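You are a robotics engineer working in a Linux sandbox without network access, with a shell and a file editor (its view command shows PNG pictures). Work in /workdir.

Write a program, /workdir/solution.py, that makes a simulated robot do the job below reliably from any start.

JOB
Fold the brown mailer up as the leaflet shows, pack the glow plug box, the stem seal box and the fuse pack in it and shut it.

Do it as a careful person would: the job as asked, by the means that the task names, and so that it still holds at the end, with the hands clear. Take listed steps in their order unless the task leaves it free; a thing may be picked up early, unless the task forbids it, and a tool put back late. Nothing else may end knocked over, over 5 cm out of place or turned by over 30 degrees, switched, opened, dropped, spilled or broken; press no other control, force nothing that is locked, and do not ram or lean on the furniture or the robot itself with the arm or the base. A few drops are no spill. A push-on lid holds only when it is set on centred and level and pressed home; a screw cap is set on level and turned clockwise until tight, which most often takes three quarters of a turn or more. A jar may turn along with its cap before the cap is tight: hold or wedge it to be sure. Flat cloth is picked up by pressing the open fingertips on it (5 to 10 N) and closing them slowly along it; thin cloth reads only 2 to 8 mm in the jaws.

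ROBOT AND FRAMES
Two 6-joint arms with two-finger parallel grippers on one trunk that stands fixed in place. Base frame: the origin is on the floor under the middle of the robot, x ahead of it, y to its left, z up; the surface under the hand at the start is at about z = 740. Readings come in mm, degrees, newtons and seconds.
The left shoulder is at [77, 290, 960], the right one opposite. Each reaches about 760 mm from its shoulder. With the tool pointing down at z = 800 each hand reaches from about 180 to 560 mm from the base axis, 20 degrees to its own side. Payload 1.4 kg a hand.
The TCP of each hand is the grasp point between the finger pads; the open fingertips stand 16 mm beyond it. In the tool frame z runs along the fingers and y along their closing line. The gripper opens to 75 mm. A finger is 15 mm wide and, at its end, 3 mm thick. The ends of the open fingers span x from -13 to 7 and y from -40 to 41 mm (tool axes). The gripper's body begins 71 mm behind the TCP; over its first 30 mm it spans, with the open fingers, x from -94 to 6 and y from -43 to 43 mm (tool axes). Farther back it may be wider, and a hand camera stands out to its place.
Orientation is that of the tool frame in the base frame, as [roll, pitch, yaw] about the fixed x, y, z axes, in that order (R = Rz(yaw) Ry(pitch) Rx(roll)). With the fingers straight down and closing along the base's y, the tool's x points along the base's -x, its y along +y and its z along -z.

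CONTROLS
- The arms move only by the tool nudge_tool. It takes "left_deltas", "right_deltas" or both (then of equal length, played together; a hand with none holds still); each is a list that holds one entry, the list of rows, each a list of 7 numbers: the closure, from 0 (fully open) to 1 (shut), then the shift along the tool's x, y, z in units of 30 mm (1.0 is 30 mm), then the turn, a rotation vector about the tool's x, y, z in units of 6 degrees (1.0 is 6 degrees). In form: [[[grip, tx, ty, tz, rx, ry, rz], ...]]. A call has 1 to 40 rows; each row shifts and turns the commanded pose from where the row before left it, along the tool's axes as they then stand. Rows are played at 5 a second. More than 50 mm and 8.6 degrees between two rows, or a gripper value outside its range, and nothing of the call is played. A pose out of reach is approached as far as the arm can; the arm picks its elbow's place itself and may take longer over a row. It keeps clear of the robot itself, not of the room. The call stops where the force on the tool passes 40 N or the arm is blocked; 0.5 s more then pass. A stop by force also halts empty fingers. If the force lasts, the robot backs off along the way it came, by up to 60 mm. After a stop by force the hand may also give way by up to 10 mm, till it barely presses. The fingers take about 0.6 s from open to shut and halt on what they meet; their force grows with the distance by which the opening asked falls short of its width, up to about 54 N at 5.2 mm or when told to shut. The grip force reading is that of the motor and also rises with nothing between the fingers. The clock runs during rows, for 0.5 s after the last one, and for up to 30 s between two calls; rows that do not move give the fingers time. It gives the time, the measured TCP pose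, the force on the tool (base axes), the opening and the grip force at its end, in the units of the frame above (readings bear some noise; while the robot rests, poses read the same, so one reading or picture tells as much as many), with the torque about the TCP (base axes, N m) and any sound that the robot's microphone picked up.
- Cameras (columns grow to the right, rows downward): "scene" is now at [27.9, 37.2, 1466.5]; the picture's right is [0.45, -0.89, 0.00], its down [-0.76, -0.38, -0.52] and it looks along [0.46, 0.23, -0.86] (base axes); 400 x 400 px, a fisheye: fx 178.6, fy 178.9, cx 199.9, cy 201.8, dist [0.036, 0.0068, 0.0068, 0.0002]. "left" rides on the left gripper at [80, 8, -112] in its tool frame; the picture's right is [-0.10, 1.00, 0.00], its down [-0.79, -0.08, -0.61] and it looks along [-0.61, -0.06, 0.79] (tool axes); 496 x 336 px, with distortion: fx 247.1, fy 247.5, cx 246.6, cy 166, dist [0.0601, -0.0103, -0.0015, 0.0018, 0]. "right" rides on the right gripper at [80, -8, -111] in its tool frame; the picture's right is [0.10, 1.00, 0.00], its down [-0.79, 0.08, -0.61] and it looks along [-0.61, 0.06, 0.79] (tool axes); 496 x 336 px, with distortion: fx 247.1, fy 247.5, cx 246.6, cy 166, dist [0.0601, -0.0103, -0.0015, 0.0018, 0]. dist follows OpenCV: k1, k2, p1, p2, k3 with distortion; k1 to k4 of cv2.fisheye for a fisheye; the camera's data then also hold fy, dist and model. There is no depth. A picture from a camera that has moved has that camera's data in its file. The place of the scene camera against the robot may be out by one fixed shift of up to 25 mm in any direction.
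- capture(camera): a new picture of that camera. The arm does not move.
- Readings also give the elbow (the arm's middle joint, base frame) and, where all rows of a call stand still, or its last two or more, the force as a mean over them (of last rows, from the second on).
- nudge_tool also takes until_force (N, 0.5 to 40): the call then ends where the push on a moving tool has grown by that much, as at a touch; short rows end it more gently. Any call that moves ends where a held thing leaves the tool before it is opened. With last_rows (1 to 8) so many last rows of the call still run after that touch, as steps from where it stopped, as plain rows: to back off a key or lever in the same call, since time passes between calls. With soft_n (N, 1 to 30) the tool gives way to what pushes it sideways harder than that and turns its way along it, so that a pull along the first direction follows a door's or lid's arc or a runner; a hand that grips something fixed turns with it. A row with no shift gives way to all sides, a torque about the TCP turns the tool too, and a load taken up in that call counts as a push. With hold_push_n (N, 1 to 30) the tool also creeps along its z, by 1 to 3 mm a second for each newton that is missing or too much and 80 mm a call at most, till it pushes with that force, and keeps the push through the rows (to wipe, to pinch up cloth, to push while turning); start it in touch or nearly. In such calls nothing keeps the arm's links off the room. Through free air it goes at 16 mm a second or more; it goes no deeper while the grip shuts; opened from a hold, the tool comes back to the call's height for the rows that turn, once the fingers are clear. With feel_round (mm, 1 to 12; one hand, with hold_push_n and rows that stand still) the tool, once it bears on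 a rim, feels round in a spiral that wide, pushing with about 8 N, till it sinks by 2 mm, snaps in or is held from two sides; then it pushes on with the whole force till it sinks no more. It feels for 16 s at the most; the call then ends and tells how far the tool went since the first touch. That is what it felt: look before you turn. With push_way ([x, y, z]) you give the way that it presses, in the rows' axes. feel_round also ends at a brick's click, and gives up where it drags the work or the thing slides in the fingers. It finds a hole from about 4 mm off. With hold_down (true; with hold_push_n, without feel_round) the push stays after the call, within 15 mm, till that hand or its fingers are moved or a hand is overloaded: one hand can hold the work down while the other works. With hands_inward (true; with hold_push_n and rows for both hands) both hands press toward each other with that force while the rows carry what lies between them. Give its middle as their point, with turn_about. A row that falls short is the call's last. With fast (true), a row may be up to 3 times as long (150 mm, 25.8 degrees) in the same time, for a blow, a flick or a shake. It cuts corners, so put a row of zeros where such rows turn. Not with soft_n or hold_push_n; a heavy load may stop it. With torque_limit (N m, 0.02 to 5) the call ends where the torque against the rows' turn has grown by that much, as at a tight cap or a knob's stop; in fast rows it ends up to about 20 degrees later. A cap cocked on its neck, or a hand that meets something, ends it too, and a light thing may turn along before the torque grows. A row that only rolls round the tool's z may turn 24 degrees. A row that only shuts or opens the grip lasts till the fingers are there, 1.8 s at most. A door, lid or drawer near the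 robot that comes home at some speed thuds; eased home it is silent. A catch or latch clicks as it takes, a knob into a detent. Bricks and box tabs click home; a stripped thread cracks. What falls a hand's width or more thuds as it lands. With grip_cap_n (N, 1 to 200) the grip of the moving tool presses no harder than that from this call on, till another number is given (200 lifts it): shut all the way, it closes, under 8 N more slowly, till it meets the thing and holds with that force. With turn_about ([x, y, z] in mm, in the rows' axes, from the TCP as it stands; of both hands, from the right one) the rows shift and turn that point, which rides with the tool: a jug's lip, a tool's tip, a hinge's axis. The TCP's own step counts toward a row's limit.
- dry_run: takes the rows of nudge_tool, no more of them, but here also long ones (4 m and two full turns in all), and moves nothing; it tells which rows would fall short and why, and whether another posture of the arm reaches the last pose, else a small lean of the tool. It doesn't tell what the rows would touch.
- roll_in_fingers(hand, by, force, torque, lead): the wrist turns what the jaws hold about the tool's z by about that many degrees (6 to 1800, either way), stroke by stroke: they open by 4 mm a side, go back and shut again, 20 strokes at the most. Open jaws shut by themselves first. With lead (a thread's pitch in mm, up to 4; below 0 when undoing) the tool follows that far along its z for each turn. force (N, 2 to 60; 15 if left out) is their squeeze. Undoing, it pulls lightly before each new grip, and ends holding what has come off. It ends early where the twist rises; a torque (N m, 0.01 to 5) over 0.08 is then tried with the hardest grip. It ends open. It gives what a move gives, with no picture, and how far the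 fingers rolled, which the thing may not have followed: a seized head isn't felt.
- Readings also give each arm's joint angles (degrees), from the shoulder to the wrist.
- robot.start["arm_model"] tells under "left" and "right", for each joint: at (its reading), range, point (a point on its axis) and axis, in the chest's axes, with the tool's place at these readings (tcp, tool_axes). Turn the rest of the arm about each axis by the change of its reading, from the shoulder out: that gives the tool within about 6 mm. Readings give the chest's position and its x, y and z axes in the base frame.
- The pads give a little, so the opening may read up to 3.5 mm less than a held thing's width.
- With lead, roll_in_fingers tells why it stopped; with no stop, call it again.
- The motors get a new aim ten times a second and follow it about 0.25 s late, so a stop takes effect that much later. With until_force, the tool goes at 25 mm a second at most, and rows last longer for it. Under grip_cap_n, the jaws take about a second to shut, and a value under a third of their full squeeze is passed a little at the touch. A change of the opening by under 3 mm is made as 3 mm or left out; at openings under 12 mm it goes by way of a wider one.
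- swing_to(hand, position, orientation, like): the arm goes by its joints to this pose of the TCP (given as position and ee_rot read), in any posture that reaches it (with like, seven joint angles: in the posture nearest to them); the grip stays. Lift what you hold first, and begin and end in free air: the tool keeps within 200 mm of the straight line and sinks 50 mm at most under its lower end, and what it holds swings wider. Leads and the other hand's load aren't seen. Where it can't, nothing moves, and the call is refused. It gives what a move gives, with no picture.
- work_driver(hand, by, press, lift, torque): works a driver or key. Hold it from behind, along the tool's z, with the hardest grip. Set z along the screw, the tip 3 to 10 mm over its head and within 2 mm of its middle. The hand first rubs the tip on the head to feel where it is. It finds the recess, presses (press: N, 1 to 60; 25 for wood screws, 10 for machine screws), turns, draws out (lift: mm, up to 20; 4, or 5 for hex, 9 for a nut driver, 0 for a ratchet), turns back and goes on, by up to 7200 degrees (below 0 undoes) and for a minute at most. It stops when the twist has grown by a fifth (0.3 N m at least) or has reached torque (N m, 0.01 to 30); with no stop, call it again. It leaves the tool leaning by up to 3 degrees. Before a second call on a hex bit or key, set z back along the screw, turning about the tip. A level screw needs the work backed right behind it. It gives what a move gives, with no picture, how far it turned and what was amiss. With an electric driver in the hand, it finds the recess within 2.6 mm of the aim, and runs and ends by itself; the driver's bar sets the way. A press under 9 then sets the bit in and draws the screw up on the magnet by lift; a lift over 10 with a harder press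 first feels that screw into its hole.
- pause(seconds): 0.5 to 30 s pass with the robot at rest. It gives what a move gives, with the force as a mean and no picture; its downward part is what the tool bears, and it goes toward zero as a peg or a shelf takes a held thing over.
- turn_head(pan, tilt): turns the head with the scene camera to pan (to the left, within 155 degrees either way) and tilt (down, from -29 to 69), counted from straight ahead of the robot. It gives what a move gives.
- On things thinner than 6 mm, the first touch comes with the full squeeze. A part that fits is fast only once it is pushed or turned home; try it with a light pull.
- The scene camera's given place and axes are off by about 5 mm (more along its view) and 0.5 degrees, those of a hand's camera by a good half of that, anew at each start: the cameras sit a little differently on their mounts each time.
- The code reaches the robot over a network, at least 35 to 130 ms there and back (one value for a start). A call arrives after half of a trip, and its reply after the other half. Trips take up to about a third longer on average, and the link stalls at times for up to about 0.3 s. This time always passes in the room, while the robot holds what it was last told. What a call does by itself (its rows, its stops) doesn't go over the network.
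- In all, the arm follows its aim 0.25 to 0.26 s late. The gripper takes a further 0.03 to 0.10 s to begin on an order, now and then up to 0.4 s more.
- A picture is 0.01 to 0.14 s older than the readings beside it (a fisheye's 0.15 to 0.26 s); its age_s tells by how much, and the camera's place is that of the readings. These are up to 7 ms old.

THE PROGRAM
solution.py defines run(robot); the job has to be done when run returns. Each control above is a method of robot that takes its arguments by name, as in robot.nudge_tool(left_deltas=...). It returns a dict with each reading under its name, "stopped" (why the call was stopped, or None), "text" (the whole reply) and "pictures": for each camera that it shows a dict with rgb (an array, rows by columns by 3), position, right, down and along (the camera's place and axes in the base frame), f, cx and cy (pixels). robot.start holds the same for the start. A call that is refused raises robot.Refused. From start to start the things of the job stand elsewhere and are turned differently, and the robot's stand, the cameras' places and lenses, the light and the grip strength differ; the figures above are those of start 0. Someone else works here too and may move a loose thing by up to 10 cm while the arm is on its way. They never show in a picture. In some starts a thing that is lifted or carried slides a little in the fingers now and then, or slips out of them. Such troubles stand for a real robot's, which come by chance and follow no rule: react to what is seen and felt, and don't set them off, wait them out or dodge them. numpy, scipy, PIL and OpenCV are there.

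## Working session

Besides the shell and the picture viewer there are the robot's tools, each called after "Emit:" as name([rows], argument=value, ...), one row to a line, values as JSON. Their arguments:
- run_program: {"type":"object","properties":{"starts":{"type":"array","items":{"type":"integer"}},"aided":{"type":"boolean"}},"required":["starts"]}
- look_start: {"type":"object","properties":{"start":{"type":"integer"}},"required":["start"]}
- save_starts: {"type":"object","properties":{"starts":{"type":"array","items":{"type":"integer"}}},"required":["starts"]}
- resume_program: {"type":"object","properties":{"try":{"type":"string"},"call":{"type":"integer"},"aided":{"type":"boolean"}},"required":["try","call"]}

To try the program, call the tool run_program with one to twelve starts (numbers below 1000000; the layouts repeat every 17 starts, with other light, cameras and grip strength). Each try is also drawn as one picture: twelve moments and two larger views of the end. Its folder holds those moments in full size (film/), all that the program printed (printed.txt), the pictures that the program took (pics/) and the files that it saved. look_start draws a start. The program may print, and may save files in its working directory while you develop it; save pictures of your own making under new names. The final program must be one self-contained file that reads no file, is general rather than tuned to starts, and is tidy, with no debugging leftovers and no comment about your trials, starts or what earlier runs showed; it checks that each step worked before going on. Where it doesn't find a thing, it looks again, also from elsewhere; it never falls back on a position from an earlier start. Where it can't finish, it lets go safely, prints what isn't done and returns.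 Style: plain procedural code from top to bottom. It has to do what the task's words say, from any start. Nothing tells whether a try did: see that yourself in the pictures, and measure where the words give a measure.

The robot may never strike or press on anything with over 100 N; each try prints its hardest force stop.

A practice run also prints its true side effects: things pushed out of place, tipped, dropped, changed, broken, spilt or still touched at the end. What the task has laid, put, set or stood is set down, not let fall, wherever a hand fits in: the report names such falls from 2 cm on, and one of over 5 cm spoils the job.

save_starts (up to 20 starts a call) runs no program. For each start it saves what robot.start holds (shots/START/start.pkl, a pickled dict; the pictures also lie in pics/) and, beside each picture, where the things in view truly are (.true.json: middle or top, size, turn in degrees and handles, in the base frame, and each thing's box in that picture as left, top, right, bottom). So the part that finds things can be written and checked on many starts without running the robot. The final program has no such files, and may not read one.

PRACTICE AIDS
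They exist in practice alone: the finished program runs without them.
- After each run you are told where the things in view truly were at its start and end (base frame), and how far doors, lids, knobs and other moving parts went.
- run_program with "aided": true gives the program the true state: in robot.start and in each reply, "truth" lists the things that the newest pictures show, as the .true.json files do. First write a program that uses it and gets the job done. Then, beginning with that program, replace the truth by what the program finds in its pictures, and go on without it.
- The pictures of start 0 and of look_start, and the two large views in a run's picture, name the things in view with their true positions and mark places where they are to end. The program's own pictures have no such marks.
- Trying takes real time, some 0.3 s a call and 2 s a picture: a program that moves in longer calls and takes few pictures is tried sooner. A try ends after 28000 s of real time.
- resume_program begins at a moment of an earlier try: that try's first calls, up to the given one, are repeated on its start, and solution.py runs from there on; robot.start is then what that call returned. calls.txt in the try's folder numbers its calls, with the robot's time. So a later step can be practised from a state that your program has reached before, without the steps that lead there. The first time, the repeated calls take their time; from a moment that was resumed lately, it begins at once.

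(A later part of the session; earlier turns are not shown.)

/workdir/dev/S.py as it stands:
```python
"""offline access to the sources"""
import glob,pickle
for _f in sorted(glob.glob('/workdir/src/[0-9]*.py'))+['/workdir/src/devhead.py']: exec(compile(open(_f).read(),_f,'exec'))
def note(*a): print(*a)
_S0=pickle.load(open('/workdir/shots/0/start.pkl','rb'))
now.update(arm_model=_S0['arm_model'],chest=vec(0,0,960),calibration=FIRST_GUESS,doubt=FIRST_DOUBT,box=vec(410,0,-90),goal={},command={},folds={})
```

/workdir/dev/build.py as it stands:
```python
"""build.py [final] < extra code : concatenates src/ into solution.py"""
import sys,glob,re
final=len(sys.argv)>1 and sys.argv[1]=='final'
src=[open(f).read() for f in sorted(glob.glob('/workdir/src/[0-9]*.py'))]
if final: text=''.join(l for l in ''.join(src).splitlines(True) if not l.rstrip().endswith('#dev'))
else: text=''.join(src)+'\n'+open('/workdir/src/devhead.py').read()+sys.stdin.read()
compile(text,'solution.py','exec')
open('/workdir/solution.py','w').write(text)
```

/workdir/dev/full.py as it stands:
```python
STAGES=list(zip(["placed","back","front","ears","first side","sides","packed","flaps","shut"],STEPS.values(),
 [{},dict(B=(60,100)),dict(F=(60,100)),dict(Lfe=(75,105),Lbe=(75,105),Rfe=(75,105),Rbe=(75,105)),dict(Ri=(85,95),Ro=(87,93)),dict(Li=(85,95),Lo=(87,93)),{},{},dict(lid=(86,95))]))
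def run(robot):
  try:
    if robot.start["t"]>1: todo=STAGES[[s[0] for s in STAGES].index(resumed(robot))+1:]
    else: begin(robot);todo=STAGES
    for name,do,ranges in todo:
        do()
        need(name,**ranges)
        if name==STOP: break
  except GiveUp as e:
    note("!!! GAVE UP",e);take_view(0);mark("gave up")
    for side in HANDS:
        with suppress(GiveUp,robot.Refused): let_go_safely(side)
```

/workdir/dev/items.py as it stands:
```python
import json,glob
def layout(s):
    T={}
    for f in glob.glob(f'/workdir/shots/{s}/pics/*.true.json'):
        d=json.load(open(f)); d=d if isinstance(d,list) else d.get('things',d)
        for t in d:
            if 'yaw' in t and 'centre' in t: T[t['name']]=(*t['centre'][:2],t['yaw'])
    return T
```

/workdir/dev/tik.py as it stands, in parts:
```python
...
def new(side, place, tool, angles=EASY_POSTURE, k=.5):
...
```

Emit:
run_program(starts=[1769,1770,1772,1773,1774,1776,1781,1782,1783,1784])

```text
start 1769: the program ran to its end; ended at 1328 s after 725 calls; force stops 0; side effects: none; picture: runs/073_start1769/film.png
truly, at the start (base frame, mm): brown mailer middle [351.0, 146.0, 741.0], turned -94.0 degrees; glow plug box middle [550.0, 467.0, 748.0], turned 105.0 degrees; brown mailer inside top [355.0, 146.0, 743.0], turned -94.0 degrees; stem seal box middle [529.0, -115.0, 748.0], turned 175.0 degrees; fuse pack middle [372.0, -223.0, 748.0], turned -124.0 degrees; brown mailer right inner wall middle [335.0, -72.0, 741.0], turned to 0.0 degrees (shut 90.0, open 0.0); brown mailer right wall top middle [338.0, -33.0, 741.0], turned to 0.0 degrees (shut 90.0, open 0.0); brown mailer left outer wall middle [362.0, 286.0, 741.0], turned to 0.0 degrees (shut 90.0, open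 0.0); brown mailer right outer wall middle [341.0, 6.0, 741.0], turned to -0.0 degrees (shut 90.0, open 0.0); brown mailer right front ear middle [246.0, 26.0, 741.0], turned to -0.0 degrees (shut 90.0, open 0.0); brown mailer front wall middle [254.0, 153.0, 741.0], turned to 0.0 degrees (shut 90.0, open 0.0); brown mailer left front ear middle [264.0, 280.0, 741.0], turned to -0.0 degrees (shut 90.0, open 0.0); brown mailer left wall top middle [365.0, 325.0, 741.0], turned to 0.0 degrees (shut 90.0, open 0.0); brown mailer back wall middle [449.0, 139.0, 741.0], turned to -0.0 degrees (shut 90.0, open 0.0); brown mailer left back ear middle [457.0, 266.0, 741.0], turned to 0.0 degrees (shut 90.0, open 0.0); brown mailer left inner wall middle [368.0, 365.0, 741.0], turned to 0.0 degrees (shut 90.0, open 0.0)
truly, at the end (base frame, mm): brown mailer middle [423.0, 12.0, 741.0], turned -93.0 degrees; glow plug box middle [426.0, 7.0, 768.0], turned -94.0 degrees; stem seal box middle [426.0, 39.0, 751.0], turned 177.0 degrees; fuse pack middle [421.0, -24.0, 751.0], turned 177.0 degrees
truly, parts that move: brown mailer right inner wall turns from 90 (shut) to 0 (open) degrees: 0 at the start, 0 to 111.3 on the way, 88.4 at the end; brown mailer right wall top turns from 90 (shut) to 0 (open) degrees: 0 at the start, -0.1 to 99 on the way, 91.1 at the end; brown mailer left outer wall turns from 90 (shut) to 0 (open) degrees: 0 at the start, -1.1 to 90.3 on the way, 89.6 at the end; brown mailer right outer wall turns from 90 (shut) to 0 (open) degrees: -0 at the start, -0 to 90.4 on the way, 89.6 at the end; brown mailer right front ear turns from 90 (shut) to 0 (open) degrees: -0 at the start, -4 to 164.1 on the way, 89.5 at the end; brown mailer front wall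 turns from 90 (shut) to 0 (open) degrees: 0 at the start, 0 to 123.6 on the way, 89.4 at the end; brown mailer left front ear turns from 90 (shut) to 0 (open) degrees: -0 at the start, -0 to 165.2 on the way, 89.5 at the end; brown mailer left wall top turns from 90 (shut) to 0 (open) degrees: 0 at the start, -0.1 to 99.8 on the way, 88.7 at the end
The mailer is folded, packed and shut.

start 1770: the program ran to its end; ended at 1207 s after 646 calls; force stops 0; side effects: none; picture: runs/073_start1770/film.png
truly, at the start (base frame, mm): brown mailer middle [395.0, 63.0, 741.0], turned -83.0 degrees; glow plug box middle [376.0, 465.0, 748.0], turned 153.0 degrees; brown mailer inside top [399.0, 63.0, 743.0], turned -83.0 degrees; stem seal box middle [296.0, -296.0, 748.0], turned -100.0 degrees; fuse pack middle [577.0, -160.0, 748.0], turned 160.0 degrees; brown mailer right front ear middle [314.0, -75.0, 741.0], turned to -0.0 degrees (shut 90.0, open 0.0); brown mailer right wall top middle [416.0, -116.0, 741.0], turned to 0.0 degrees (shut 90.0, open 0.0); brown mailer right inner wall middle [420.0, -155.0, 741.0], turned to 0.0 degrees (shut 90.0, open 0.0); brown mailer right outer wall middle [411.0, -76.0, 741.0], turned to -0.0 degrees (shut 90.0, open 0.0); brown mailer left front ear middle [284.0, 178.0, 741.0], turned to -0.0 degrees (shut 90.0, open 0.0); brown mailer left outer wall middle [378.0, 202.0, 741.0], turned to 0.0 degrees (shut 90.0, open 0.0); brown mailer front wall middle [298.0, 51.0, 741.0], turned to 0.0 degrees (shut 90.0, open 0.0); brown mailer left wall top middle [374.0, 242.0, 741.0], turned to 0.0 degrees (shut 90.0, open 0.0); brown mailer left inner wall middle [369.0, 280.0, 741.0], turned to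 0.0 degrees (shut 90.0, open 0.0); brown mailer right back ear middle [506.0, -53.0, 741.0], turned to 0.0 degrees (shut 90.0, open 0.0); brown mailer left back ear middle [476.0, 201.0, 741.0], turned to 0.0 degrees (shut 90.0, open 0.0)
truly, at the end (base frame, mm): brown mailer middle [420.0, 11.0, 741.0], turned -91.0 degrees; glow plug box middle [419.0, -1.0, 768.0], turned 89.0 degrees; stem seal box middle [416.0, 34.0, 751.0], turned 180.0 degrees; fuse pack middle [417.0, -31.0, 751.0], turned 180.0 degrees; brown mailer left wall top middle [421.0, 111.0, 814.0], turned to 91.3 degrees (shut 90.0, open 0.0)
truly, parts that move: brown mailer right front ear turns from 90 (shut) to 0 (open) degrees: -0 at the start, -3 to 165.2 on the way, 89.6 at the end; brown mailer right wall top turns from 90 (shut) to 0 (open) degrees: 0 at the start, 0 to 99.1 on the way, 91.7 at the end; brown mailer right inner wall turns from 90 (shut) to 0 (open) degrees: 0 at the start, 0 to 111.8 on the way, 87.8 at the end; brown mailer right outer wall turns from 90 (shut) to 0 (open) degrees: -0 at the start, -0 to 90.4 on the way, 89.6 at the end; brown mailer left front ear turns from 90 (shut) to 0 (open) degrees: -0 at the start, -0 to 165.2 on the way, 89.5 at the end; brown mailer left outer wall turns from 90 (shut) to 0 (open) degrees: 0 at the start, -1.2 to 90.3 on the way, 89.6 at the end; brown mailer front wall turns from 90 (shut) to 0 (open) degrees: 0 at the start, -0.3 to 126.1 on the way, 89.4 at the end; brown mailer left wall top turns from 90 (shut) to 0 (open) degrees: 0 at the start, -0.1 to 99.6 on the way, 91.3 at the end
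The mailer is folded, packed and shut.

start 1772: the program ran to its end; ended at 1287 s after 683 calls; force stops 0; side effects: none; picture: runs/073_start1772/film.png
truly, at the start (base frame, mm): brown mailer middle [512.0, -132.0, 741.0], turned 34.0 degrees; glow plug box middle [556.0, 367.0, 748.0], turned -16.0 degrees; brown mailer inside top [510.0, -128.0, 743.0], turned 34.0 degrees; stem seal box middle [446.0, -417.0, 748.0], turned 22.0 degrees; fuse pack middle [646.0, -327.0, 748.0], turned -59.0 degrees; brown mailer left inner wall middle [331.0, -254.0, 741.0], turned to 0.0 degrees (shut 90.0, open 0.0); brown mailer left wall top middle [363.0, -232.0, 741.0], turned to 0.0 degrees (shut 90.0, open 0.0); brown mailer left outer wall middle [396.0, -210.0, 741.0], turned to -0.0 degrees (shut 90.0, open 0.0); brown mailer left back ear middle [352.0, -123.0, 741.0], turned to 0.0 degrees (shut 90.0, open 0.0); brown mailer left front ear middle [461.0, -283.0, 741.0], turned to -0.0 degrees (shut 90.0, open 0.0); brown mailer tuck flap middle [351.0, 106.0, 741.0], turned to -0.0 degrees (shut 90.0, open 0.0); brown mailer left lid wing middle [304.0, -37.0, 741.0], turned to 0.0 degrees (shut 90.0, open 0.0); brown mailer lid middle [403.0, 30.0, 741.0], turned to -0.0 degrees (shut 90.0, open 0.0); brown mailer back wall middle [457.0, -50.0, 741.0], turned to -0.0 degrees (shut 90.0, open 0.0); brown mailer front wall middle [567.0, -213.0, 741.0], turned to 0.0 degrees (shut 90.0, open 0.0); brown mailer right lid wing middle [502.0, 97.0, 741.0], turned to 0.0 degrees (shut 90.0, open 0.0)
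truly, at the end (base frame, mm): brown mailer middle [426.0, 8.0, 741.0], turned -90.0 degrees; glow plug box middle [429.0, 3.0, 768.0], turned -91.0 degrees; stem seal box middle [425.0, 34.0, 751.0], turned 0.0 degrees; fuse pack middle [425.0, -27.0, 751.0], turned 0.0 degrees
truly, parts that move: brown mailer left inner wall turns from 90 (shut) to 0 (open) degrees: 0 at the start, 0 to 99.8 on the way, 89.4 at the end; brown mailer left wall top turns from 90 (shut) to 0 (open) degrees: 0 at the start, -0.1 to 99.6 on the way, 90.1 at the end; brown mailer left outer wall turns from 90 (shut) to 0 (open) degrees: -0 at the start, -1.2 to 90.3 on the way, 89.6 at the end; brown mailer left back ear turns from 90 (shut) to 0 (open) degrees: 0 at the start, -0.7 to 166.4 on the way, 89.6 at the end; brown mailer left front ear turns from 90 (shut) to 0 (open) degrees: -0 at the start, -0 to 165.1 on the way, 89.5 at the end; brown mailer tuck flap turns from 90 (shut) to 0 (open) degrees: -0 at the start, -0 to 115 on the way, 88.1 at the end; brown mailer left lid wing turns from 90 (shut) to 0 (open) degrees: 0 at the start, -4.5 to 172 on the way, 93.2 at the end; brown mailer lid turns from 90 (shut) to 0 (open) degrees: -0 at the start, -2.9 to 91.5 on the way, 91.5 at the end
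The mailer is folded, packed and shut.

start 1773: the program ran to its end; ended at 1217 s after 627 calls; force stops 0; side effects: none; picture: runs/073_start1773/film.png
truly, at the start (base frame, mm): brown mailer middle [423.0, -171.0, 741.0], turned -32.0 degrees; glow plug box middle [373.0, 376.0, 748.0], turned 1.0 degrees; brown mailer inside top [425.0, -168.0, 743.0], turned -32.0 degrees; stem seal box middle [334.0, -398.0, 748.0], turned 159.0 degrees; fuse pack middle [448.0, -514.0, 748.0], turned 59.0 degrees; brown mailer left inner wall middle [237.0, -56.0, 741.0], turned to 0.0 degrees (shut 90.0, open 0.0); brown mailer left back ear middle [366.0, -22.0, 741.0], turned to 0.0 degrees (shut 90.0, open 0.0); brown mailer left wall top middle [270.0, -77.0, 741.0], turned to 0.0 degrees (shut 90.0, open 0.0); brown mailer left outer wall middle [304.0, -98.0, 741.0], turned to 0.0 degrees (shut 90.0, open 0.0); brown mailer left lid wing middle [424.0, 57.0, 741.0], turned to 0.0 degrees (shut 90.0, open 0.0); brown mailer front wall middle [372.0, -254.0, 741.0], turned to 0.0 degrees (shut 90.0, open 0.0); brown mailer left front ear middle [264.0, -186.0, 741.0], turned to -0.0 degrees (shut 90.0, open 0.0); brown mailer back wall middle [475.0, -88.0, 741.0], turned to -0.0 degrees (shut 90.0, open 0.0); brown mailer right front ear middle [481.0, -321.0, 741.0], turned to -0.0 degrees (shut 90.0, open 0.0); brown mailer lid middle [526.0, -6.0, 741.0], turned to -0.0 degrees (shut 90.0, open 0.0); brown mailer right outer wall middle [542.0, -245.0, 741.0], turned to 0.0 degrees (shut 90.0, open 0.0)
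truly, at the end (base frame, mm): brown mailer middle [425.0, 10.0, 741.0], turned -92.0 degrees; glow plug box middle [429.0, 6.0, 768.0], turned -93.0 degrees; stem seal box middle [425.0, 36.0, 751.0], turned 178.0 degrees; fuse pack middle [422.0, -27.0, 751.0], turned -1.0 degrees
truly, parts that move: brown mailer left inner wall turns from 90 (shut) to 0 (open) degrees: 0 at the start, 0 to 111.7 on the way, 88.8 at the end; brown mailer left back ear turns from 90 (shut) to 0 (open) degrees: 0 at the start, -0.1 to 166.5 on the way, 89.6 at the end; brown mailer left wall top turns from 90 (shut) to 0 (open) degrees: 0 at the start, -0.1 to 99.5 on the way, 90.7 at the end; brown mailer left outer wall turns from 90 (shut) to 0 (open) degrees: 0 at the start, -1.2 to 90.3 on the way, 89.6 at the end; brown mailer left lid wing turns from 90 (shut) to 0 (open) degrees: 0 at the start, -3.4 to 172 on the way, 91.8 at the end; brown mailer front wall turns from 90 (shut) to 0 (open) degrees: 0 at the start, 0 to 124.5 on the way, 89.4 at the end; brown mailer left front ear turns from 90 (shut) to 0 (open) degrees: -0 at the start, -0 to 164.9 on the way, 89.5 at the end; brown mailer back wall turns from 90 (shut) to 0 (open) degrees: -0 at the start, -0 to 133.3 on the way, 90.7 at the end
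The mailer is folded, packed and shut.

start 1774: the program ran to its end; ended at 1238 s after 673 calls; force stops 0; side effects: none; picture: runs/073_start1774/film.png
truly, at the start (base frame, mm): brown mailer middle [364.0, -122.0, 741.0], turned -83.0 degrees; glow plug box middle [528.0, 220.0, 748.0], turned 97.0 degrees; brown mailer inside top [368.0, -121.0, 743.0], turned -83.0 degrees; stem seal box middle [614.0, -378.0, 748.0], turned 62.0 degrees; fuse pack middle [425.0, -463.0, 748.0], turned 177.0 degrees; brown mailer left front ear middle [252.0, -7.0, 741.0], turned to -0.0 degrees (shut 90.0, open 0.0); brown mailer left wall top middle [342.0, 57.0, 741.0], turned to 0.0 degrees (shut 90.0, open 0.0); brown mailer left outer wall middle [347.0, 17.0, 741.0], turned to 0.0 degrees (shut 90.0, open 0.0); brown mailer left inner wall middle [337.0, 96.0, 741.0], turned to 0.0 degrees (shut 90.0, open 0.0); brown mailer left back ear middle [444.0, 17.0, 741.0], turned to 0.0 degrees (shut 90.0, open 0.0); brown mailer front wall middle [267.0, -134.0, 741.0], turned to 0.0 degrees (shut 90.0, open 0.0); brown mailer back wall middle [461.0, -110.0, 741.0], turned to -0.0 degrees (shut 90.0, open 0.0); brown mailer left lid wing middle [543.0, 20.0, 741.0], turned to 0.0 degrees (shut 90.0, open 0.0); brown mailer right front ear middle [283.0, -260.0, 741.0], turned to 0.0 degrees (shut 90.0, open 0.0); brown mailer right inner wall middle [390.0, -339.0, 741.0], turned to 0.0 degrees (shut 90.0, open 0.0); brown mailer lid middle [557.0, -98.0, 741.0], turned to -0.0 degrees (shut 90.0, open 0.0)
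truly, at the end (base frame, mm): brown mailer middle [420.0, 9.0, 741.0], turned -93.0 degrees; glow plug box middle [424.0, 4.0, 768.0], turned 85.0 degrees; stem seal box middle [423.0, 36.0, 751.0], turned -5.0 degrees; fuse pack middle [419.0, -28.0, 751.0], turned 176.0 degrees
truly, parts that move: brown mailer left front ear turns from 90 (shut) to 0 (open) degrees: -0 at the start, -0 to 164.4 on the way, 89.5 at the end; brown mailer left wall top turns from 90 (shut) to 0 (open) degrees: 0 at the start, -0.1 to 99.6 on the way, 88.4 at the end; brown mailer left outer wall turns from 90 (shut) to 0 (open) degrees: 0 at the start, -1.2 to 90.3 on the way, 89.6 at the end; brown mailer left inner wall turns from 90 (shut) to 0 (open) degrees: 0 at the start, 0 to 112.3 on the way, 91 at the end; brown mailer left back ear turns from 90 (shut) to 0 (open) degrees: 0 at the start, -0.3 to 159.2 on the way, 89.6 at the end; brown mailer front wall turns from 90 (shut) to 0 (open) degrees: 0 at the start, 0 to 123.7 on the way, 89.3 at the end; brown mailer back wall turns from 90 (shut) to 0 (open) degrees: -0 at the start, -0.1 to 133.1 on the way, 90.7 at the end; brown mailer left lid wing turns from 90 (shut) to 0 (open) degrees: 0 at the start, -2.7 to 172 on the way, 92 at the end
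The mailer is folded, packed and shut.

start 1776: the program ran to its end; ended at 1290 s after 670 calls; force stops 0; side effects: none; picture: runs/073_start1776/film.png
truly, at the start (base frame, mm): brown mailer middle [378.0, 36.0, 741.0], turned -103.0 degrees; glow plug box middle [445.0, 345.0, 748.0], turned -122.0 degrees; brown mailer inside top [382.0, 36.0, 743.0], turned -103.0 degrees; stem seal box middle [462.0, -306.0, 748.0], turned 48.0 degrees; fuse pack middle [590.0, -376.0, 748.0], turned -101.0 degrees; brown mailer front wall middle [283.0, 59.0, 741.0], turned to 0.0 degrees (shut 90.0, open 0.0); brown mailer left front ear middle [313.0, 183.0, 741.0], turned to -0.0 degrees (shut 90.0, open 0.0); brown mailer left outer wall middle [410.0, 173.0, 741.0], turned to 0.0 degrees (shut 90.0, open 0.0); brown mailer right inner wall middle [328.0, -177.0, 741.0], turned to 0.0 degrees (shut 90.0, open 0.0); brown mailer right wall top middle [337.0, -139.0, 741.0], turned to 0.0 degrees (shut 90.0, open 0.0); brown mailer right outer wall middle [346.0, -100.0, 741.0], turned to 0.0 degrees (shut 90.0, open 0.0); brown mailer left wall top middle [419.0, 212.0, 741.0], turned to 0.0 degrees (shut 90.0, open 0.0); brown mailer right front ear middle [255.0, -66.0, 741.0], turned to -0.0 degrees (shut 90.0, open 0.0); brown mailer back wall middle [474.0, 14.0, 741.0], turned to -0.0 degrees (shut 90.0, open 0.0); brown mailer left back ear middle [501.0, 139.0, 741.0], turned to 0.0 degrees (shut 90.0, open 0.0); brown mailer left inner wall middle [428.0, 250.0, 741.0], turned to 0.0 degrees (shut 90.0, open 0.0)
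truly, at the end (base frame, mm): brown mailer middle [422.0, 12.0, 741.0], turned -91.0 degrees; glow plug box middle [422.0, 4.0, 768.0], turned 87.0 degrees; stem seal box middle [419.0, 36.0, 751.0], turned -1.0 degrees; fuse pack middle [419.0, -26.0, 751.0], turned -1.0 degrees; brown mailer left wall top middle [424.0, 112.0, 814.0], turned to 91.7 degrees (shut 90.0, open 0.0)
truly, parts that move: brown mailer front wall turns from 90 (shut) to 0 (open) degrees: 0 at the start, -0.4 to 125.5 on the way, 89.3 at the end; brown mailer left front ear turns from 90 (shut) to 0 (open) degrees: -0 at the start, -0 to 165.7 on the way, 89.5 at the end; brown mailer left outer wall turns from 90 (shut) to 0 (open) degrees: 0 at the start, -1.3 to 90.3 on the way, 89.6 at the end; brown mailer right inner wall turns from 90 (shut) to 0 (open) degrees: 0 at the start, 0 to 113 on the way, 90.3 at the end; brown mailer right wall top turns from 90 (shut) to 0 (open) degrees: 0 at the start, -0.1 to 99.2 on the way, 89.1 at the end; brown mailer right outer wall turns from 90 (shut) to 0 (open) degrees: 0 at the start, 0 to 90.4 on the way, 89.6 at the end; brown mailer left wall top turns from 90 (shut) to 0 (open) degrees: 0 at the start, -0.1 to 99.6 on the way, 91.7 at the end; brown mailer right front ear turns from 90 (shut) to 0 (open) degrees: -0 at the start, -3.8 to 165.5 on the way, 89.5 at the end
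The mailer is folded, packed and shut.

start 1781: the program ran to its end; ended at 1255 s after 673 calls; force stops 0; side effects: none; picture: runs/073_start1781/film.png
truly, at the start (base frame, mm): brown mailer middle [358.0, -139.0, 741.0], turned -117.0 degrees; glow plug box middle [262.0, 333.0, 748.0], turned 137.0 degrees; brown mailer inside top [361.0, -141.0, 743.0], turned -117.0 degrees; stem seal box middle [291.0, -458.0, 748.0], turned -82.0 degrees; fuse pack middle [513.0, -485.0, 748.0], turned -118.0 degrees; brown mailer front wall middle [271.0, -95.0, 741.0], turned to 0.0 degrees (shut 90.0, open 0.0); brown mailer left front ear middle [329.0, 18.0, 741.0], turned to -0.0 degrees (shut 90.0, open 0.0); brown mailer right back ear middle [387.0, -297.0, 741.0], turned to 0.0 degrees (shut 90.0, open 0.0); brown mailer right wall top middle [277.0, -300.0, 741.0], turned to 0.0 degrees (shut 90.0, open 0.0); brown mailer left outer wall middle [421.0, -14.0, 741.0], turned to 0.0 degrees (shut 90.0, open 0.0); brown mailer right outer wall middle [295.0, -264.0, 741.0], turned to 0.0 degrees (shut 90.0, open 0.0); brown mailer right inner wall middle [259.0, -335.0, 741.0], turned to 0.0 degrees (shut 90.0, open 0.0); brown mailer left wall top middle [439.0, 22.0, 741.0], turned to 0.0 degrees (shut 90.0, open 0.0); brown mailer right lid wing middle [478.0, -333.0, 741.0], turned to 0.0 degrees (shut 90.0, open 0.0); brown mailer right front ear middle [214.0, -210.0, 741.0], turned to -0.0 degrees (shut 90.0, open 0.0); brown mailer left inner wall middle [456.0, 57.0, 741.0], turned to 0.0 degrees (shut 90.0, open 0.0)
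truly, at the end (base frame, mm): brown mailer middle [423.0, 10.0, 741.0], turned -93.0 degrees; glow plug box middle [427.0, 5.0, 768.0], turned 87.0 degrees; stem seal box middle [423.0, 40.0, 751.0], turned -2.0 degrees; fuse pack middle [421.0, -22.0, 751.0], turned 178.0 degrees
truly, parts that move: brown mailer front wall turns from 90 (shut) to 0 (open) degrees: 0 at the start, -0.1 to 124.7 on the way, 89.3 at the end; brown mailer left front ear turns from 90 (shut) to 0 (open) degrees: -0 at the start, -0 to 164.8 on the way, 89.5 at the end; brown mailer right back ear turns from 90 (shut) to 0 (open) degrees: 0 at the start, 0 to 172 on the way, 89.6 at the end; brown mailer right wall top turns from 90 (shut) to 0 (open) degrees: 0 at the start, -0.1 to 99.5 on the way, 89.4 at the end; brown mailer left outer wall turns from 90 (shut) to 0 (open) degrees: 0 at the start, -1.2 to 90.3 on the way, 89.6 at the end; brown mailer right outer wall turns from 90 (shut) to 0 (open) degrees: 0 at the start, 0 to 90.4 on the way, 89.6 at the end; brown mailer right inner wall turns from 90 (shut) to 0 (open) degrees: 0 at the start, 0 to 112.2 on the way, 90.1 at the end; brown mailer left wall top turns from 90 (shut) to 0 (open) degrees: 0 at the start, -0.1 to 99.7 on the way, 91.4 at the end
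The mailer is folded, packed and shut.

start 1782: the program ran to its end; ended at 1304 s after 695 calls; force stops 0; side effects: none; picture: runs/073_start1782/film.png
truly, at the start (base frame, mm): brown mailer middle [352.0, 90.0, 741.0], turned -130.0 degrees; glow plug box middle [408.0, 364.0, 748.0], turned -72.0 degrees; brown mailer inside top [355.0, 88.0, 743.0], turned -130.0 degrees; stem seal box middle [298.0, -199.0, 748.0], turned 104.0 degrees; fuse pack middle [434.0, -377.0, 748.0], turned 91.0 degrees; brown mailer right back ear middle [344.0, -70.0, 741.0], turned to 0.0 degrees (shut 90.0, open 0.0); brown mailer right wall top middle [236.0, -48.0, 741.0], turned to 0.0 degrees (shut 90.0, open 0.0); brown mailer right outer wall middle [262.0, -17.0, 741.0], turned to 0.0 degrees (shut 90.0, open 0.0); brown mailer right lid wing middle [425.0, -126.0, 741.0], turned to 0.0 degrees (shut 90.0, open 0.0); brown mailer right inner wall middle [211.0, -78.0, 741.0], turned to 0.0 degrees (shut 90.0, open 0.0); brown mailer front wall middle [277.0, 153.0, 741.0], turned to 0.0 degrees (shut 90.0, open 0.0); brown mailer left front ear middle [359.0, 250.0, 741.0], turned to -0.0 degrees (shut 90.0, open 0.0); brown mailer back wall middle [427.0, 27.0, 741.0], turned to -0.0 degrees (shut 90.0, open 0.0); brown mailer right front ear middle [196.0, 54.0, 741.0], turned to -0.0 degrees (shut 90.0, open 0.0); brown mailer left outer wall middle [441.0, 198.0, 741.0], turned to 0.0 degrees (shut 90.0, open 0.0); brown mailer lid middle [501.0, -35.0, 741.0], turned to -0.0 degrees (shut 90.0, open 0.0)
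truly, at the end (base frame, mm): brown mailer middle [415.0, 12.0, 741.0], turned -94.0 degrees; glow plug box middle [417.0, 3.0, 768.0], turned -95.0 degrees; stem seal box middle [414.0, 34.0, 751.0], turned -4.0 degrees; fuse pack middle [411.0, -27.0, 751.0], turned 176.0 degrees; brown mailer left wall top middle [423.0, 111.0, 815.0], turned to 88.5 degrees (shut 90.0, open 0.0)
truly, parts that move: brown mailer right back ear turns from 90 (shut) to 0 (open) degrees: 0 at the start, 0 to 172 on the way, 89.5 at the end; brown mailer right wall top turns from 90 (shut) to 0 (open) degrees: 0 at the start, -0.1 to 98.3 on the way, 89.9 at the end; brown mailer right outer wall turns from 90 (shut) to 0 (open) degrees: 0 at the start, 0 to 90.4 on the way, 89.6 at the end; brown mailer right lid wing turns from 90 (shut) to 0 (open) degrees: 0 at the start, -0.8 to 172 on the way, 91.9 at the end; brown mailer right inner wall turns from 90 (shut) to 0 (open) degrees: 0 at the start, 0 to 112.3 on the way, 89.5 at the end; brown mailer front wall turns from 90 (shut) to 0 (open) degrees: 0 at the start, -0.3 to 125.2 on the way, 89.4 at the end; brown mailer left front ear turns from 90 (shut) to 0 (open) degrees: -0 at the start, -0 to 165.5 on the way, 89.5 at the end; brown mailer back wall turns from 90 (shut) to 0 (open) degrees: -0 at the start, -0.1 to 133.8 on the way, 90.7 at the end
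The mailer is folded, packed and shut.

start 1783: the program ran to its end; ended at 1247 s after 663 calls; force stops 0; side effects: none; picture: runs/073_start1783/film.png
truly, at the start (base frame, mm): brown mailer middle [337.0, 103.0, 741.0], turned -85.0 degrees; glow plug box middle [438.0, 470.0, 748.0], turned -118.0 degrees; brown mailer inside top [341.0, 103.0, 743.0], turned -85.0 degrees; stem seal box middle [356.0, -239.0, 748.0], turned -144.0 degrees; fuse pack middle [495.0, -126.0, 748.0], turned -36.0 degrees; brown mailer right wall top middle [352.0, -77.0, 741.0], turned to 0.0 degrees (shut 90.0, open 0.0); brown mailer right inner wall middle [356.0, -116.0, 741.0], turned to 0.0 degrees (shut 90.0, open 0.0); brown mailer right outer wall middle [349.0, -37.0, 741.0], turned to -0.0 degrees (shut 90.0, open 0.0); brown mailer right front ear middle [252.0, -32.0, 741.0], turned to -0.0 degrees (shut 90.0, open 0.0); brown mailer right back ear middle [444.0, -16.0, 741.0], turned to 0.0 degrees (shut 90.0, open 0.0); brown mailer front wall middle [240.0, 95.0, 741.0], turned to 0.0 degrees (shut 90.0, open 0.0); brown mailer left outer wall middle [326.0, 242.0, 741.0], turned to 0.0 degrees (shut 90.0, open 0.0); brown mailer left front ear middle [230.0, 222.0, 741.0], turned to -0.0 degrees (shut 90.0, open 0.0); brown mailer left wall top middle [322.0, 282.0, 741.0], turned to 0.0 degrees (shut 90.0, open 0.0); brown mailer back wall middle [435.0, 111.0, 741.0], turned to -0.0 degrees (shut 90.0, open 0.0); brown mailer left back ear middle [423.0, 238.0, 741.0], turned to 0.0 degrees (shut 90.0, open 0.0)
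truly, at the end (base frame, mm): brown mailer middle [421.0, 11.0, 741.0], turned -92.0 degrees; glow plug box middle [425.0, 8.0, 768.0], turned 87.0 degrees; stem seal box middle [421.0, 37.0, 751.0], turned 179.0 degrees; fuse pack middle [418.0, -26.0, 751.0], turned -1.0 degrees; brown mailer left wall top middle [424.0, 111.0, 814.0], turned to 90.9 degrees (shut 90.0, open 0.0)
truly, parts that move: brown mailer right wall top turns from 90 (shut) to 0 (open) degrees: 0 at the start, -0.1 to 98.7 on the way, 89.8 at the end; brown mailer right inner wall turns from 90 (shut) to 0 (open) degrees: 0 at the start, 0 to 112.6 on the way, 89.6 at the end; brown mailer right outer wall turns from 90 (shut) to 0 (open) degrees: -0 at the start, -0 to 90.4 on the way, 89.6 at the end; brown mailer right front ear turns from 90 (shut) to 0 (open) degrees: -0 at the start, -3.6 to 165.3 on the way, 89.5 at the end; brown mailer right back ear turns from 90 (shut) to 0 (open) degrees: 0 at the start, 0 to 172 on the way, 89.6 at the end; brown mailer front wall turns from 90 (shut) to 0 (open) degrees: 0 at the start, -0.3 to 124.9 on the way, 89.4 at the end; brown mailer left outer wall turns from 90 (shut) to 0 (open) degrees: 0 at the start, -1.1 to 90.3 on the way, 89.6 at the end; brown mailer left front ear turns from 90 (shut) to 0 (open) degrees: -0 at the start, -0 to 165.4 on the way, 89.5 at the end
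The mailer is folded, packed and shut.

start 1784: the program ran to its end; ended at 1226 s after 631 calls; force stops 0; side effects: none; picture: runs/073_start1784/film.png
truly, at the start (base frame, mm): brown mailer middle [353.0, 68.0, 741.0], turned -115.0 degrees; glow plug box middle [404.0, 443.0, 748.0], turned -127.0 degrees; brown mailer inside top [356.0, 66.0, 743.0], turned -115.0 degrees; stem seal box middle [391.0, -429.0, 748.0], turned -172.0 degrees; fuse pack middle [419.0, -292.0, 748.0], turned 106.0 degrees; brown mailer right wall top middle [275.0, -95.0, 741.0], turned to 0.0 degrees (shut 90.0, open 0.0); brown mailer front wall middle [265.0, 110.0, 741.0], turned to 0.0 degrees (shut 90.0, open 0.0); brown mailer right inner wall middle [259.0, -130.0, 741.0], turned to 0.0 degrees (shut 90.0, open 0.0); brown mailer right outer wall middle [293.0, -59.0, 741.0], turned to 0.0 degrees (shut 90.0, open 0.0); brown mailer right back ear middle [385.0, -89.0, 741.0], turned to 0.0 degrees (shut 90.0, open 0.0); brown mailer left front ear middle [320.0, 225.0, 741.0], turned to -0.0 degrees (shut 90.0, open 0.0); brown mailer left outer wall middle [413.0, 194.0, 741.0], turned to 0.0 degrees (shut 90.0, open 0.0); brown mailer back wall middle [441.0, 25.0, 741.0], turned to -0.0 degrees (shut 90.0, open 0.0); brown mailer right front ear middle [211.0, -6.0, 741.0], turned to -0.0 degrees (shut 90.0, open 0.0); brown mailer right lid wing middle [477.0, -124.0, 741.0], turned to 0.0 degrees (shut 90.0, open 0.0); brown mailer left wall top middle [430.0, 230.0, 741.0], turned to 0.0 degrees (shut 90.0, open 0.0)
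truly, at the end (base frame, mm): brown mailer middle [424.0, 2.0, 741.0], turned -90.0 degrees; glow plug box middle [429.0, -2.0, 768.0], turned 88.0 degrees; stem seal box middle [421.0, 31.0, 751.0], turned 179.0 degrees; fuse pack middle [425.0, -34.0, 751.0], turned -180.0 degrees
truly, parts that move: brown mailer right wall top turns from 90 (shut) to 0 (open) degrees: 0 at the start, -0.1 to 99.7 on the way, 90.7 at the end; brown mailer front wall turns from 90 (shut) to 0 (open) degrees: 0 at the start, -0.5 to 123.6 on the way, 89.4 at the end; brown mailer right inner wall turns from 90 (shut) to 0 (open) degrees: 0 at the start, 0 to 112.1 on the way, 88.8 at the end; brown mailer right outer wall turns from 90 (shut) to 0 (open) degrees: 0 at the start, 0 to 90.4 on the way, 89.6 at the end; brown mailer right back ear turns from 90 (shut) to 0 (open) degrees: 0 at the start, 0 to 172 on the way, 89.6 at the end; brown mailer left front ear turns from 90 (shut) to 0 (open) degrees: -0 at the start, -0 to 165 on the way, 89.6 at the end; brown mailer left outer wall turns from 90 (shut) to 0 (open) degrees: 0 at the start, -1.4 to 90.3 on the way, 89.6 at the end; brown mailer back wall turns from 90 (shut) to 0 (open) degrees: -0 at the start, -0 to 133.3 on the way, 90.7 at the end
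The mailer is folded, packed and shut.
```

```bash
cd /workdir && cmp solution.py bak/final_073.py && echo same && cp -r src bak/src_073
ls runs/073_start1769 runs/073_start1769/film; ls runs/073_start1769/pics | tail -6
```

```text
same
runs/073_start1769:
calls.txt
film
film.png
pics
printed.txt
solution.py

runs/073_start1769/film:
00_0s.png
01_72s.png
02_198s.png
03_269s.png
04_458s.png
05_628s.png
06_732s.png
07_836s.png
08_1021s.png
09_1089s.png
10_1213s.png
11_1328s.png
702_left.json
702_left.png
704_right.json
704_right.png
774_right.json
774_right.png
```

```bash
cd /workdir && cat > dev/ends.py <<'E'
"""ends.py NNN : last picture that the program took in each try (right hand, over the mailer) + last film frame"""
import sys,glob
from PIL import Image,ImageDraw
D=sorted(glob.glob(f'/workdir/runs/{sys.argv[1]}_start*'));W,H=400,271;cols=4
M=Image.new('RGB',(W*cols,H*((len(D)+cols-1)//cols)))
for i,d in enumerate(D):
    p=sorted(glob.glob(d+'/pics/*.png'),key=lambda f:int(f.split('/')[-1].split('_')[0]))[-1]
    im=Image.open(p).convert('RGB').resize((W,H));ImageDraw.Draw(im).text((4,4),d.split('start')[-1]+' '+p.split('/')[-1],fill=(255,255,0))
    M.paste(im,(i%cols*W,i//cols*H))
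M.save('/workdir/tmp/ends.png')
M=Image.new('RGB',(320*4,320*((len(D)+3)//4)))
for i,d in enumerate(D):
    im=Image.open(sorted(glob.glob(d+'/film/*.png'))[-1]).convert('RGB');w,h=im.size
    im=im.crop((w//2-w//5,h//2-h//5,w//2+w//5,h//2+h//5)).resize((320,320),Image.LANCZOS);ImageDraw.Draw(im).text((4,4),d.split('start')[-1],fill=(255,255,0))
    M.paste(im,(i%4*320,i//4*320))
M.save('/workdir/tmp/ends2.png')
E
python3 dev/ends.py 073
```

```text
(no output)
```

View /workdir/tmp/ends.png

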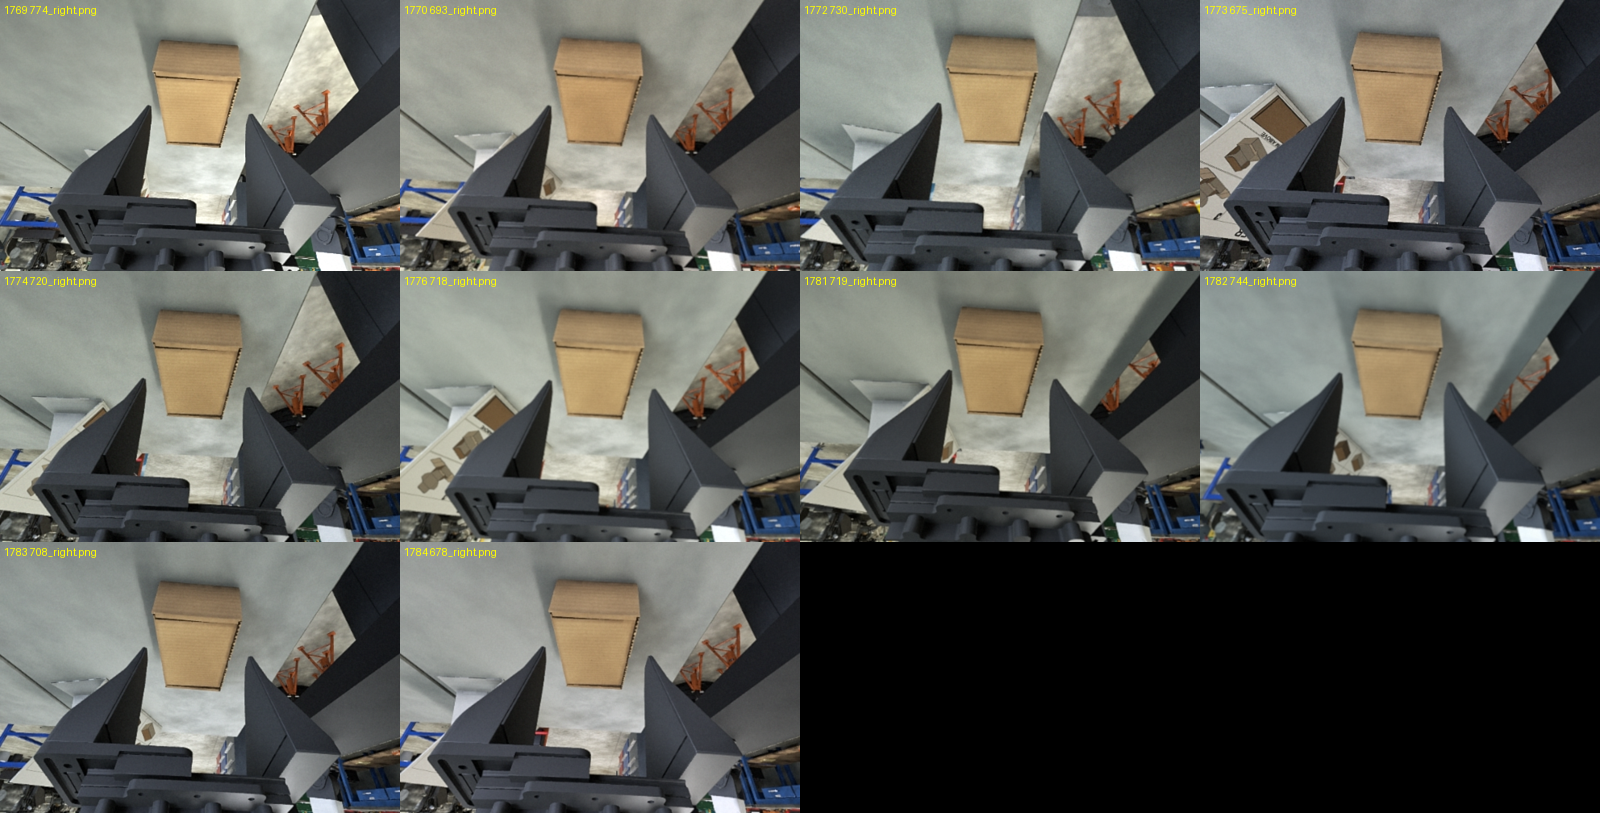

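View /workdir/tmp/ends2.png

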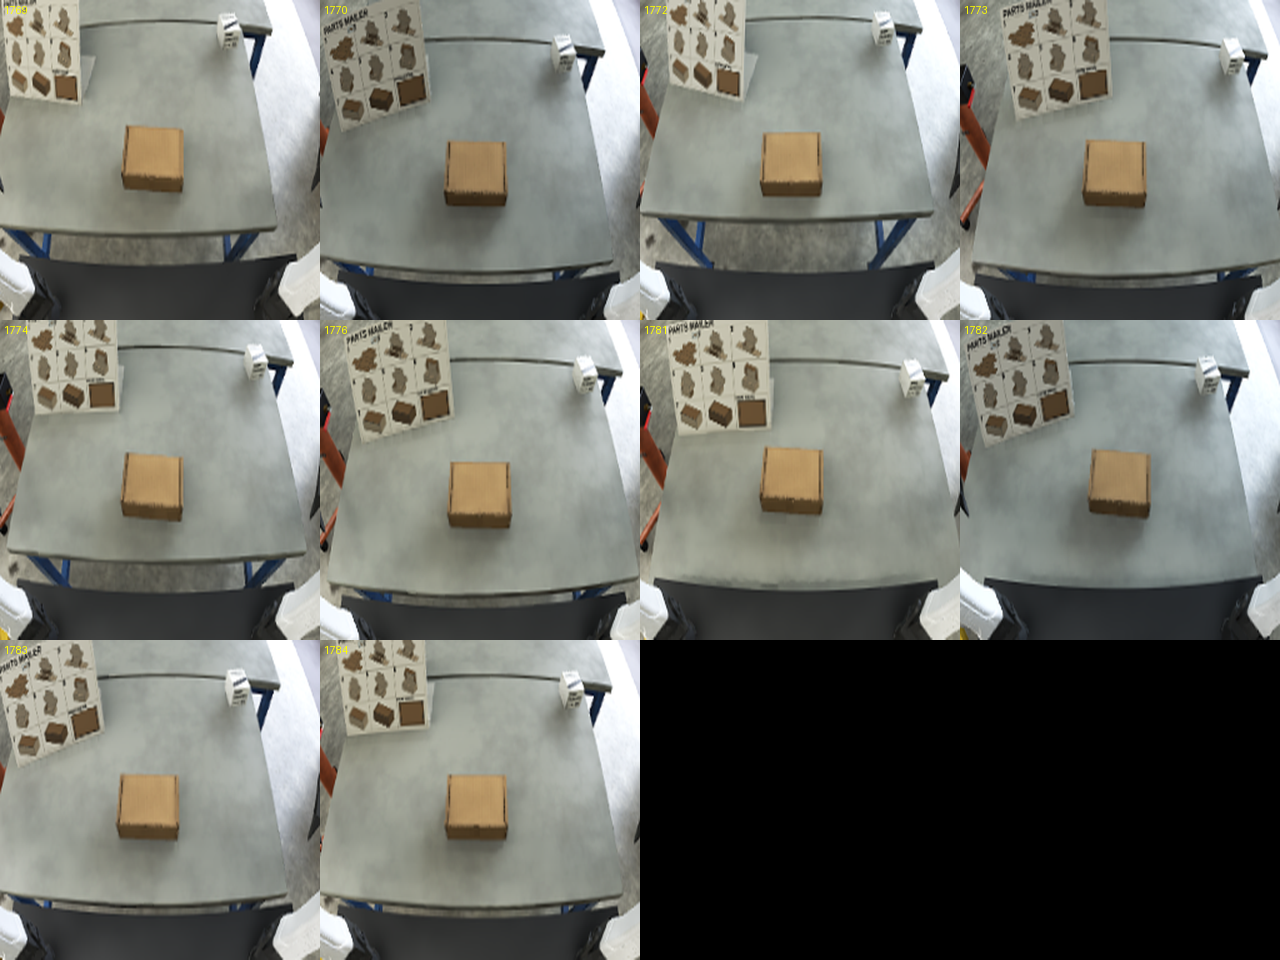

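```bash
cd /workdir && ls tmp | grep -i leaf; ls runs | head -5; cat dev/troom.py | head -60
```

```text
002_start1
003_start11
004_start11
005_start11
006_start0
from fake import *
import S as _S, sys
from items import layout
LEAF={10:(570,130),3:(630,140),14:(570,220),4:(750,250),9:(640,200),12:(600,280),11:(600,200)}
EDGE={1:-470,7:-470,11:-480,12:-480,4:-520,15:-510,2:-510}
tiles=[]
for s in map(int,sys.argv[1:]):
    T=layout(s);T.setdefault('glow plug box',(420,330,0));C={n:vec(*T[n]) for n in CARTONS}
    print('## layout',s);start(T['brown mailer']);lf=LEAF.get(s,(650,280))
    x,y=GROUND[...,0],GROUND[...,1];B=(x>230)&(y>EDGE.get(s,-560))&(y<560)&~((x>lf[0])&(y>lf[1]))&~((x>750)&(y<-350))|grown(footprint(BLANK,now['box']),20)
    _S.where_is=lambda n:C[n].copy();_S.bare_table=lambda *a:B;_S.locate=lambda d:None;_S.holds=lambda *a:True;_S.fit_carton=lambda v,n,p,t:(p,1,1)
    _S.truth=lambda n:None;_S.note=lambda *a:a[0]=="grip" and print("   ",a[1],round(a[2]));_S.bear_down=lambda s,f,d=0:move({s:shifted(s,(-14)*Z)})
    _S.note=lambda *a:a[0]=='park' and (print(a[1][:4],*a[2:],end='; '),C.update({a[1]:a[3]}))
    route=make_room();_,_,_,busy=DEV['plan'];print(' route',route[0],len(route),'max y',np.abs(route[:,1]).max())
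    bad=[n for n in C if (busy&carton_cells(n,C[n])).any()]
    if bad: print(' STILL IN WAY',bad)
    slide_mailer(route)
    im=np.dstack([B*90+busy*60]*3).astype(np.uint8)
    for n,c in zip(C,[(0,255,0),(0,255,255),(0,0,255)]): im[carton_cells(n,vec(*T[n]))]=np.array(c)//2;im[carton_cells(n,C[n])]=c
    im[footprint(BLANK,vec(*T['brown mailer']))]=(60,120,180)
    im=np.ascontiguousarray(im[::-1,::-1][25:-25]);cv2.putText(im,str(s),(3,18),0,.7,(0,255,255),2);tiles.append(im)
while len(tiles)%4: tiles.append(tiles[0]*0)
cv2.imwrite('/workdir/tmp/m.png',np.vstack([np.hstack(tiles[i:i+4]) for i in range(0,len(tiles),4)]))
```

```bash
cd /workdir && python3 - <<'E'
from PIL import Image
import glob
f=sorted(glob.glob('runs/073_start1773/film/*.png'))[-1]
im=Image.open(f);print(im.size)
# hand pictures that look toward the leaflet
import json,numpy as np
best=[]
for j in glob.glob('runs/073_start17[78]*/pics/*_left.json'):
    d=json.load(open(j));p=np.array(d['position']);a=np.array(d['along']);v=np.array([690,380,870])-p
    best.append((v@a/np.linalg.norm(v),round(np.linalg.norm(v)),j))
best.sort(reverse=True);print(best[:4])
E
ls tmp | head -40; ls start0/pics
```

```text
(640, 400)
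[(np.float64(0.9664836237543639), 489, 'runs/073_start1773/pics/055_left.json'), (np.float64(0.9251330221091678), 325, 'runs/073_start1773/pics/558_left.json'), (np.float64(0.9197038410470064), 318, 'runs/073_start1774/pics/600_left.json'), (np.float64(0.8970172791619972), 316, 'runs/073_start1782/pics/629_left.json')]
024_start11.png
024_start2.png
024_start8.png
a.png
a.txt
b.png
b.txt
b77.png
b81.png
cal0.pkl
cal1.pkl
ends.png
ends2.png
fit1.pkl
m.png
pnp.pkl
run.py
000_left.json
000_left.png
000_right.json
000_right.png
000_scene.json
000_scene.png
```

```bash
cd /workdir && python3 - <<'E'
from PIL import Image
A=[Image.open(f).convert('RGB') for f in ['runs/073_start1773/pics/558_left.png','runs/073_start1774/pics/600_left.png']]
M=Image.new('RGB',(1488,504))
for i,a in enumerate(A): M.paste(a.resize((744,504),Image.LANCZOS),(744*i,0))
M.save('tmp/a.png')
E
```

```text
(no output)
```

View /workdir/tmp/a.png

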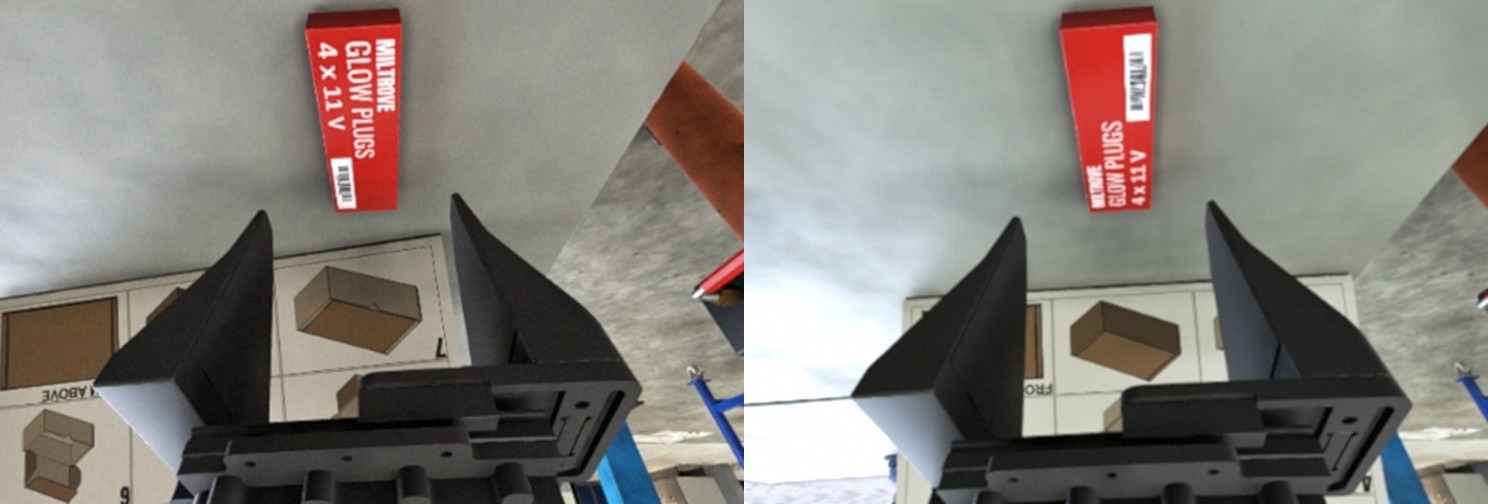

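```bash
cd /workdir && (echo 'STOP=None'; cat dev/full.py) | python3 dev/build.py
```

```text
(no output)
```

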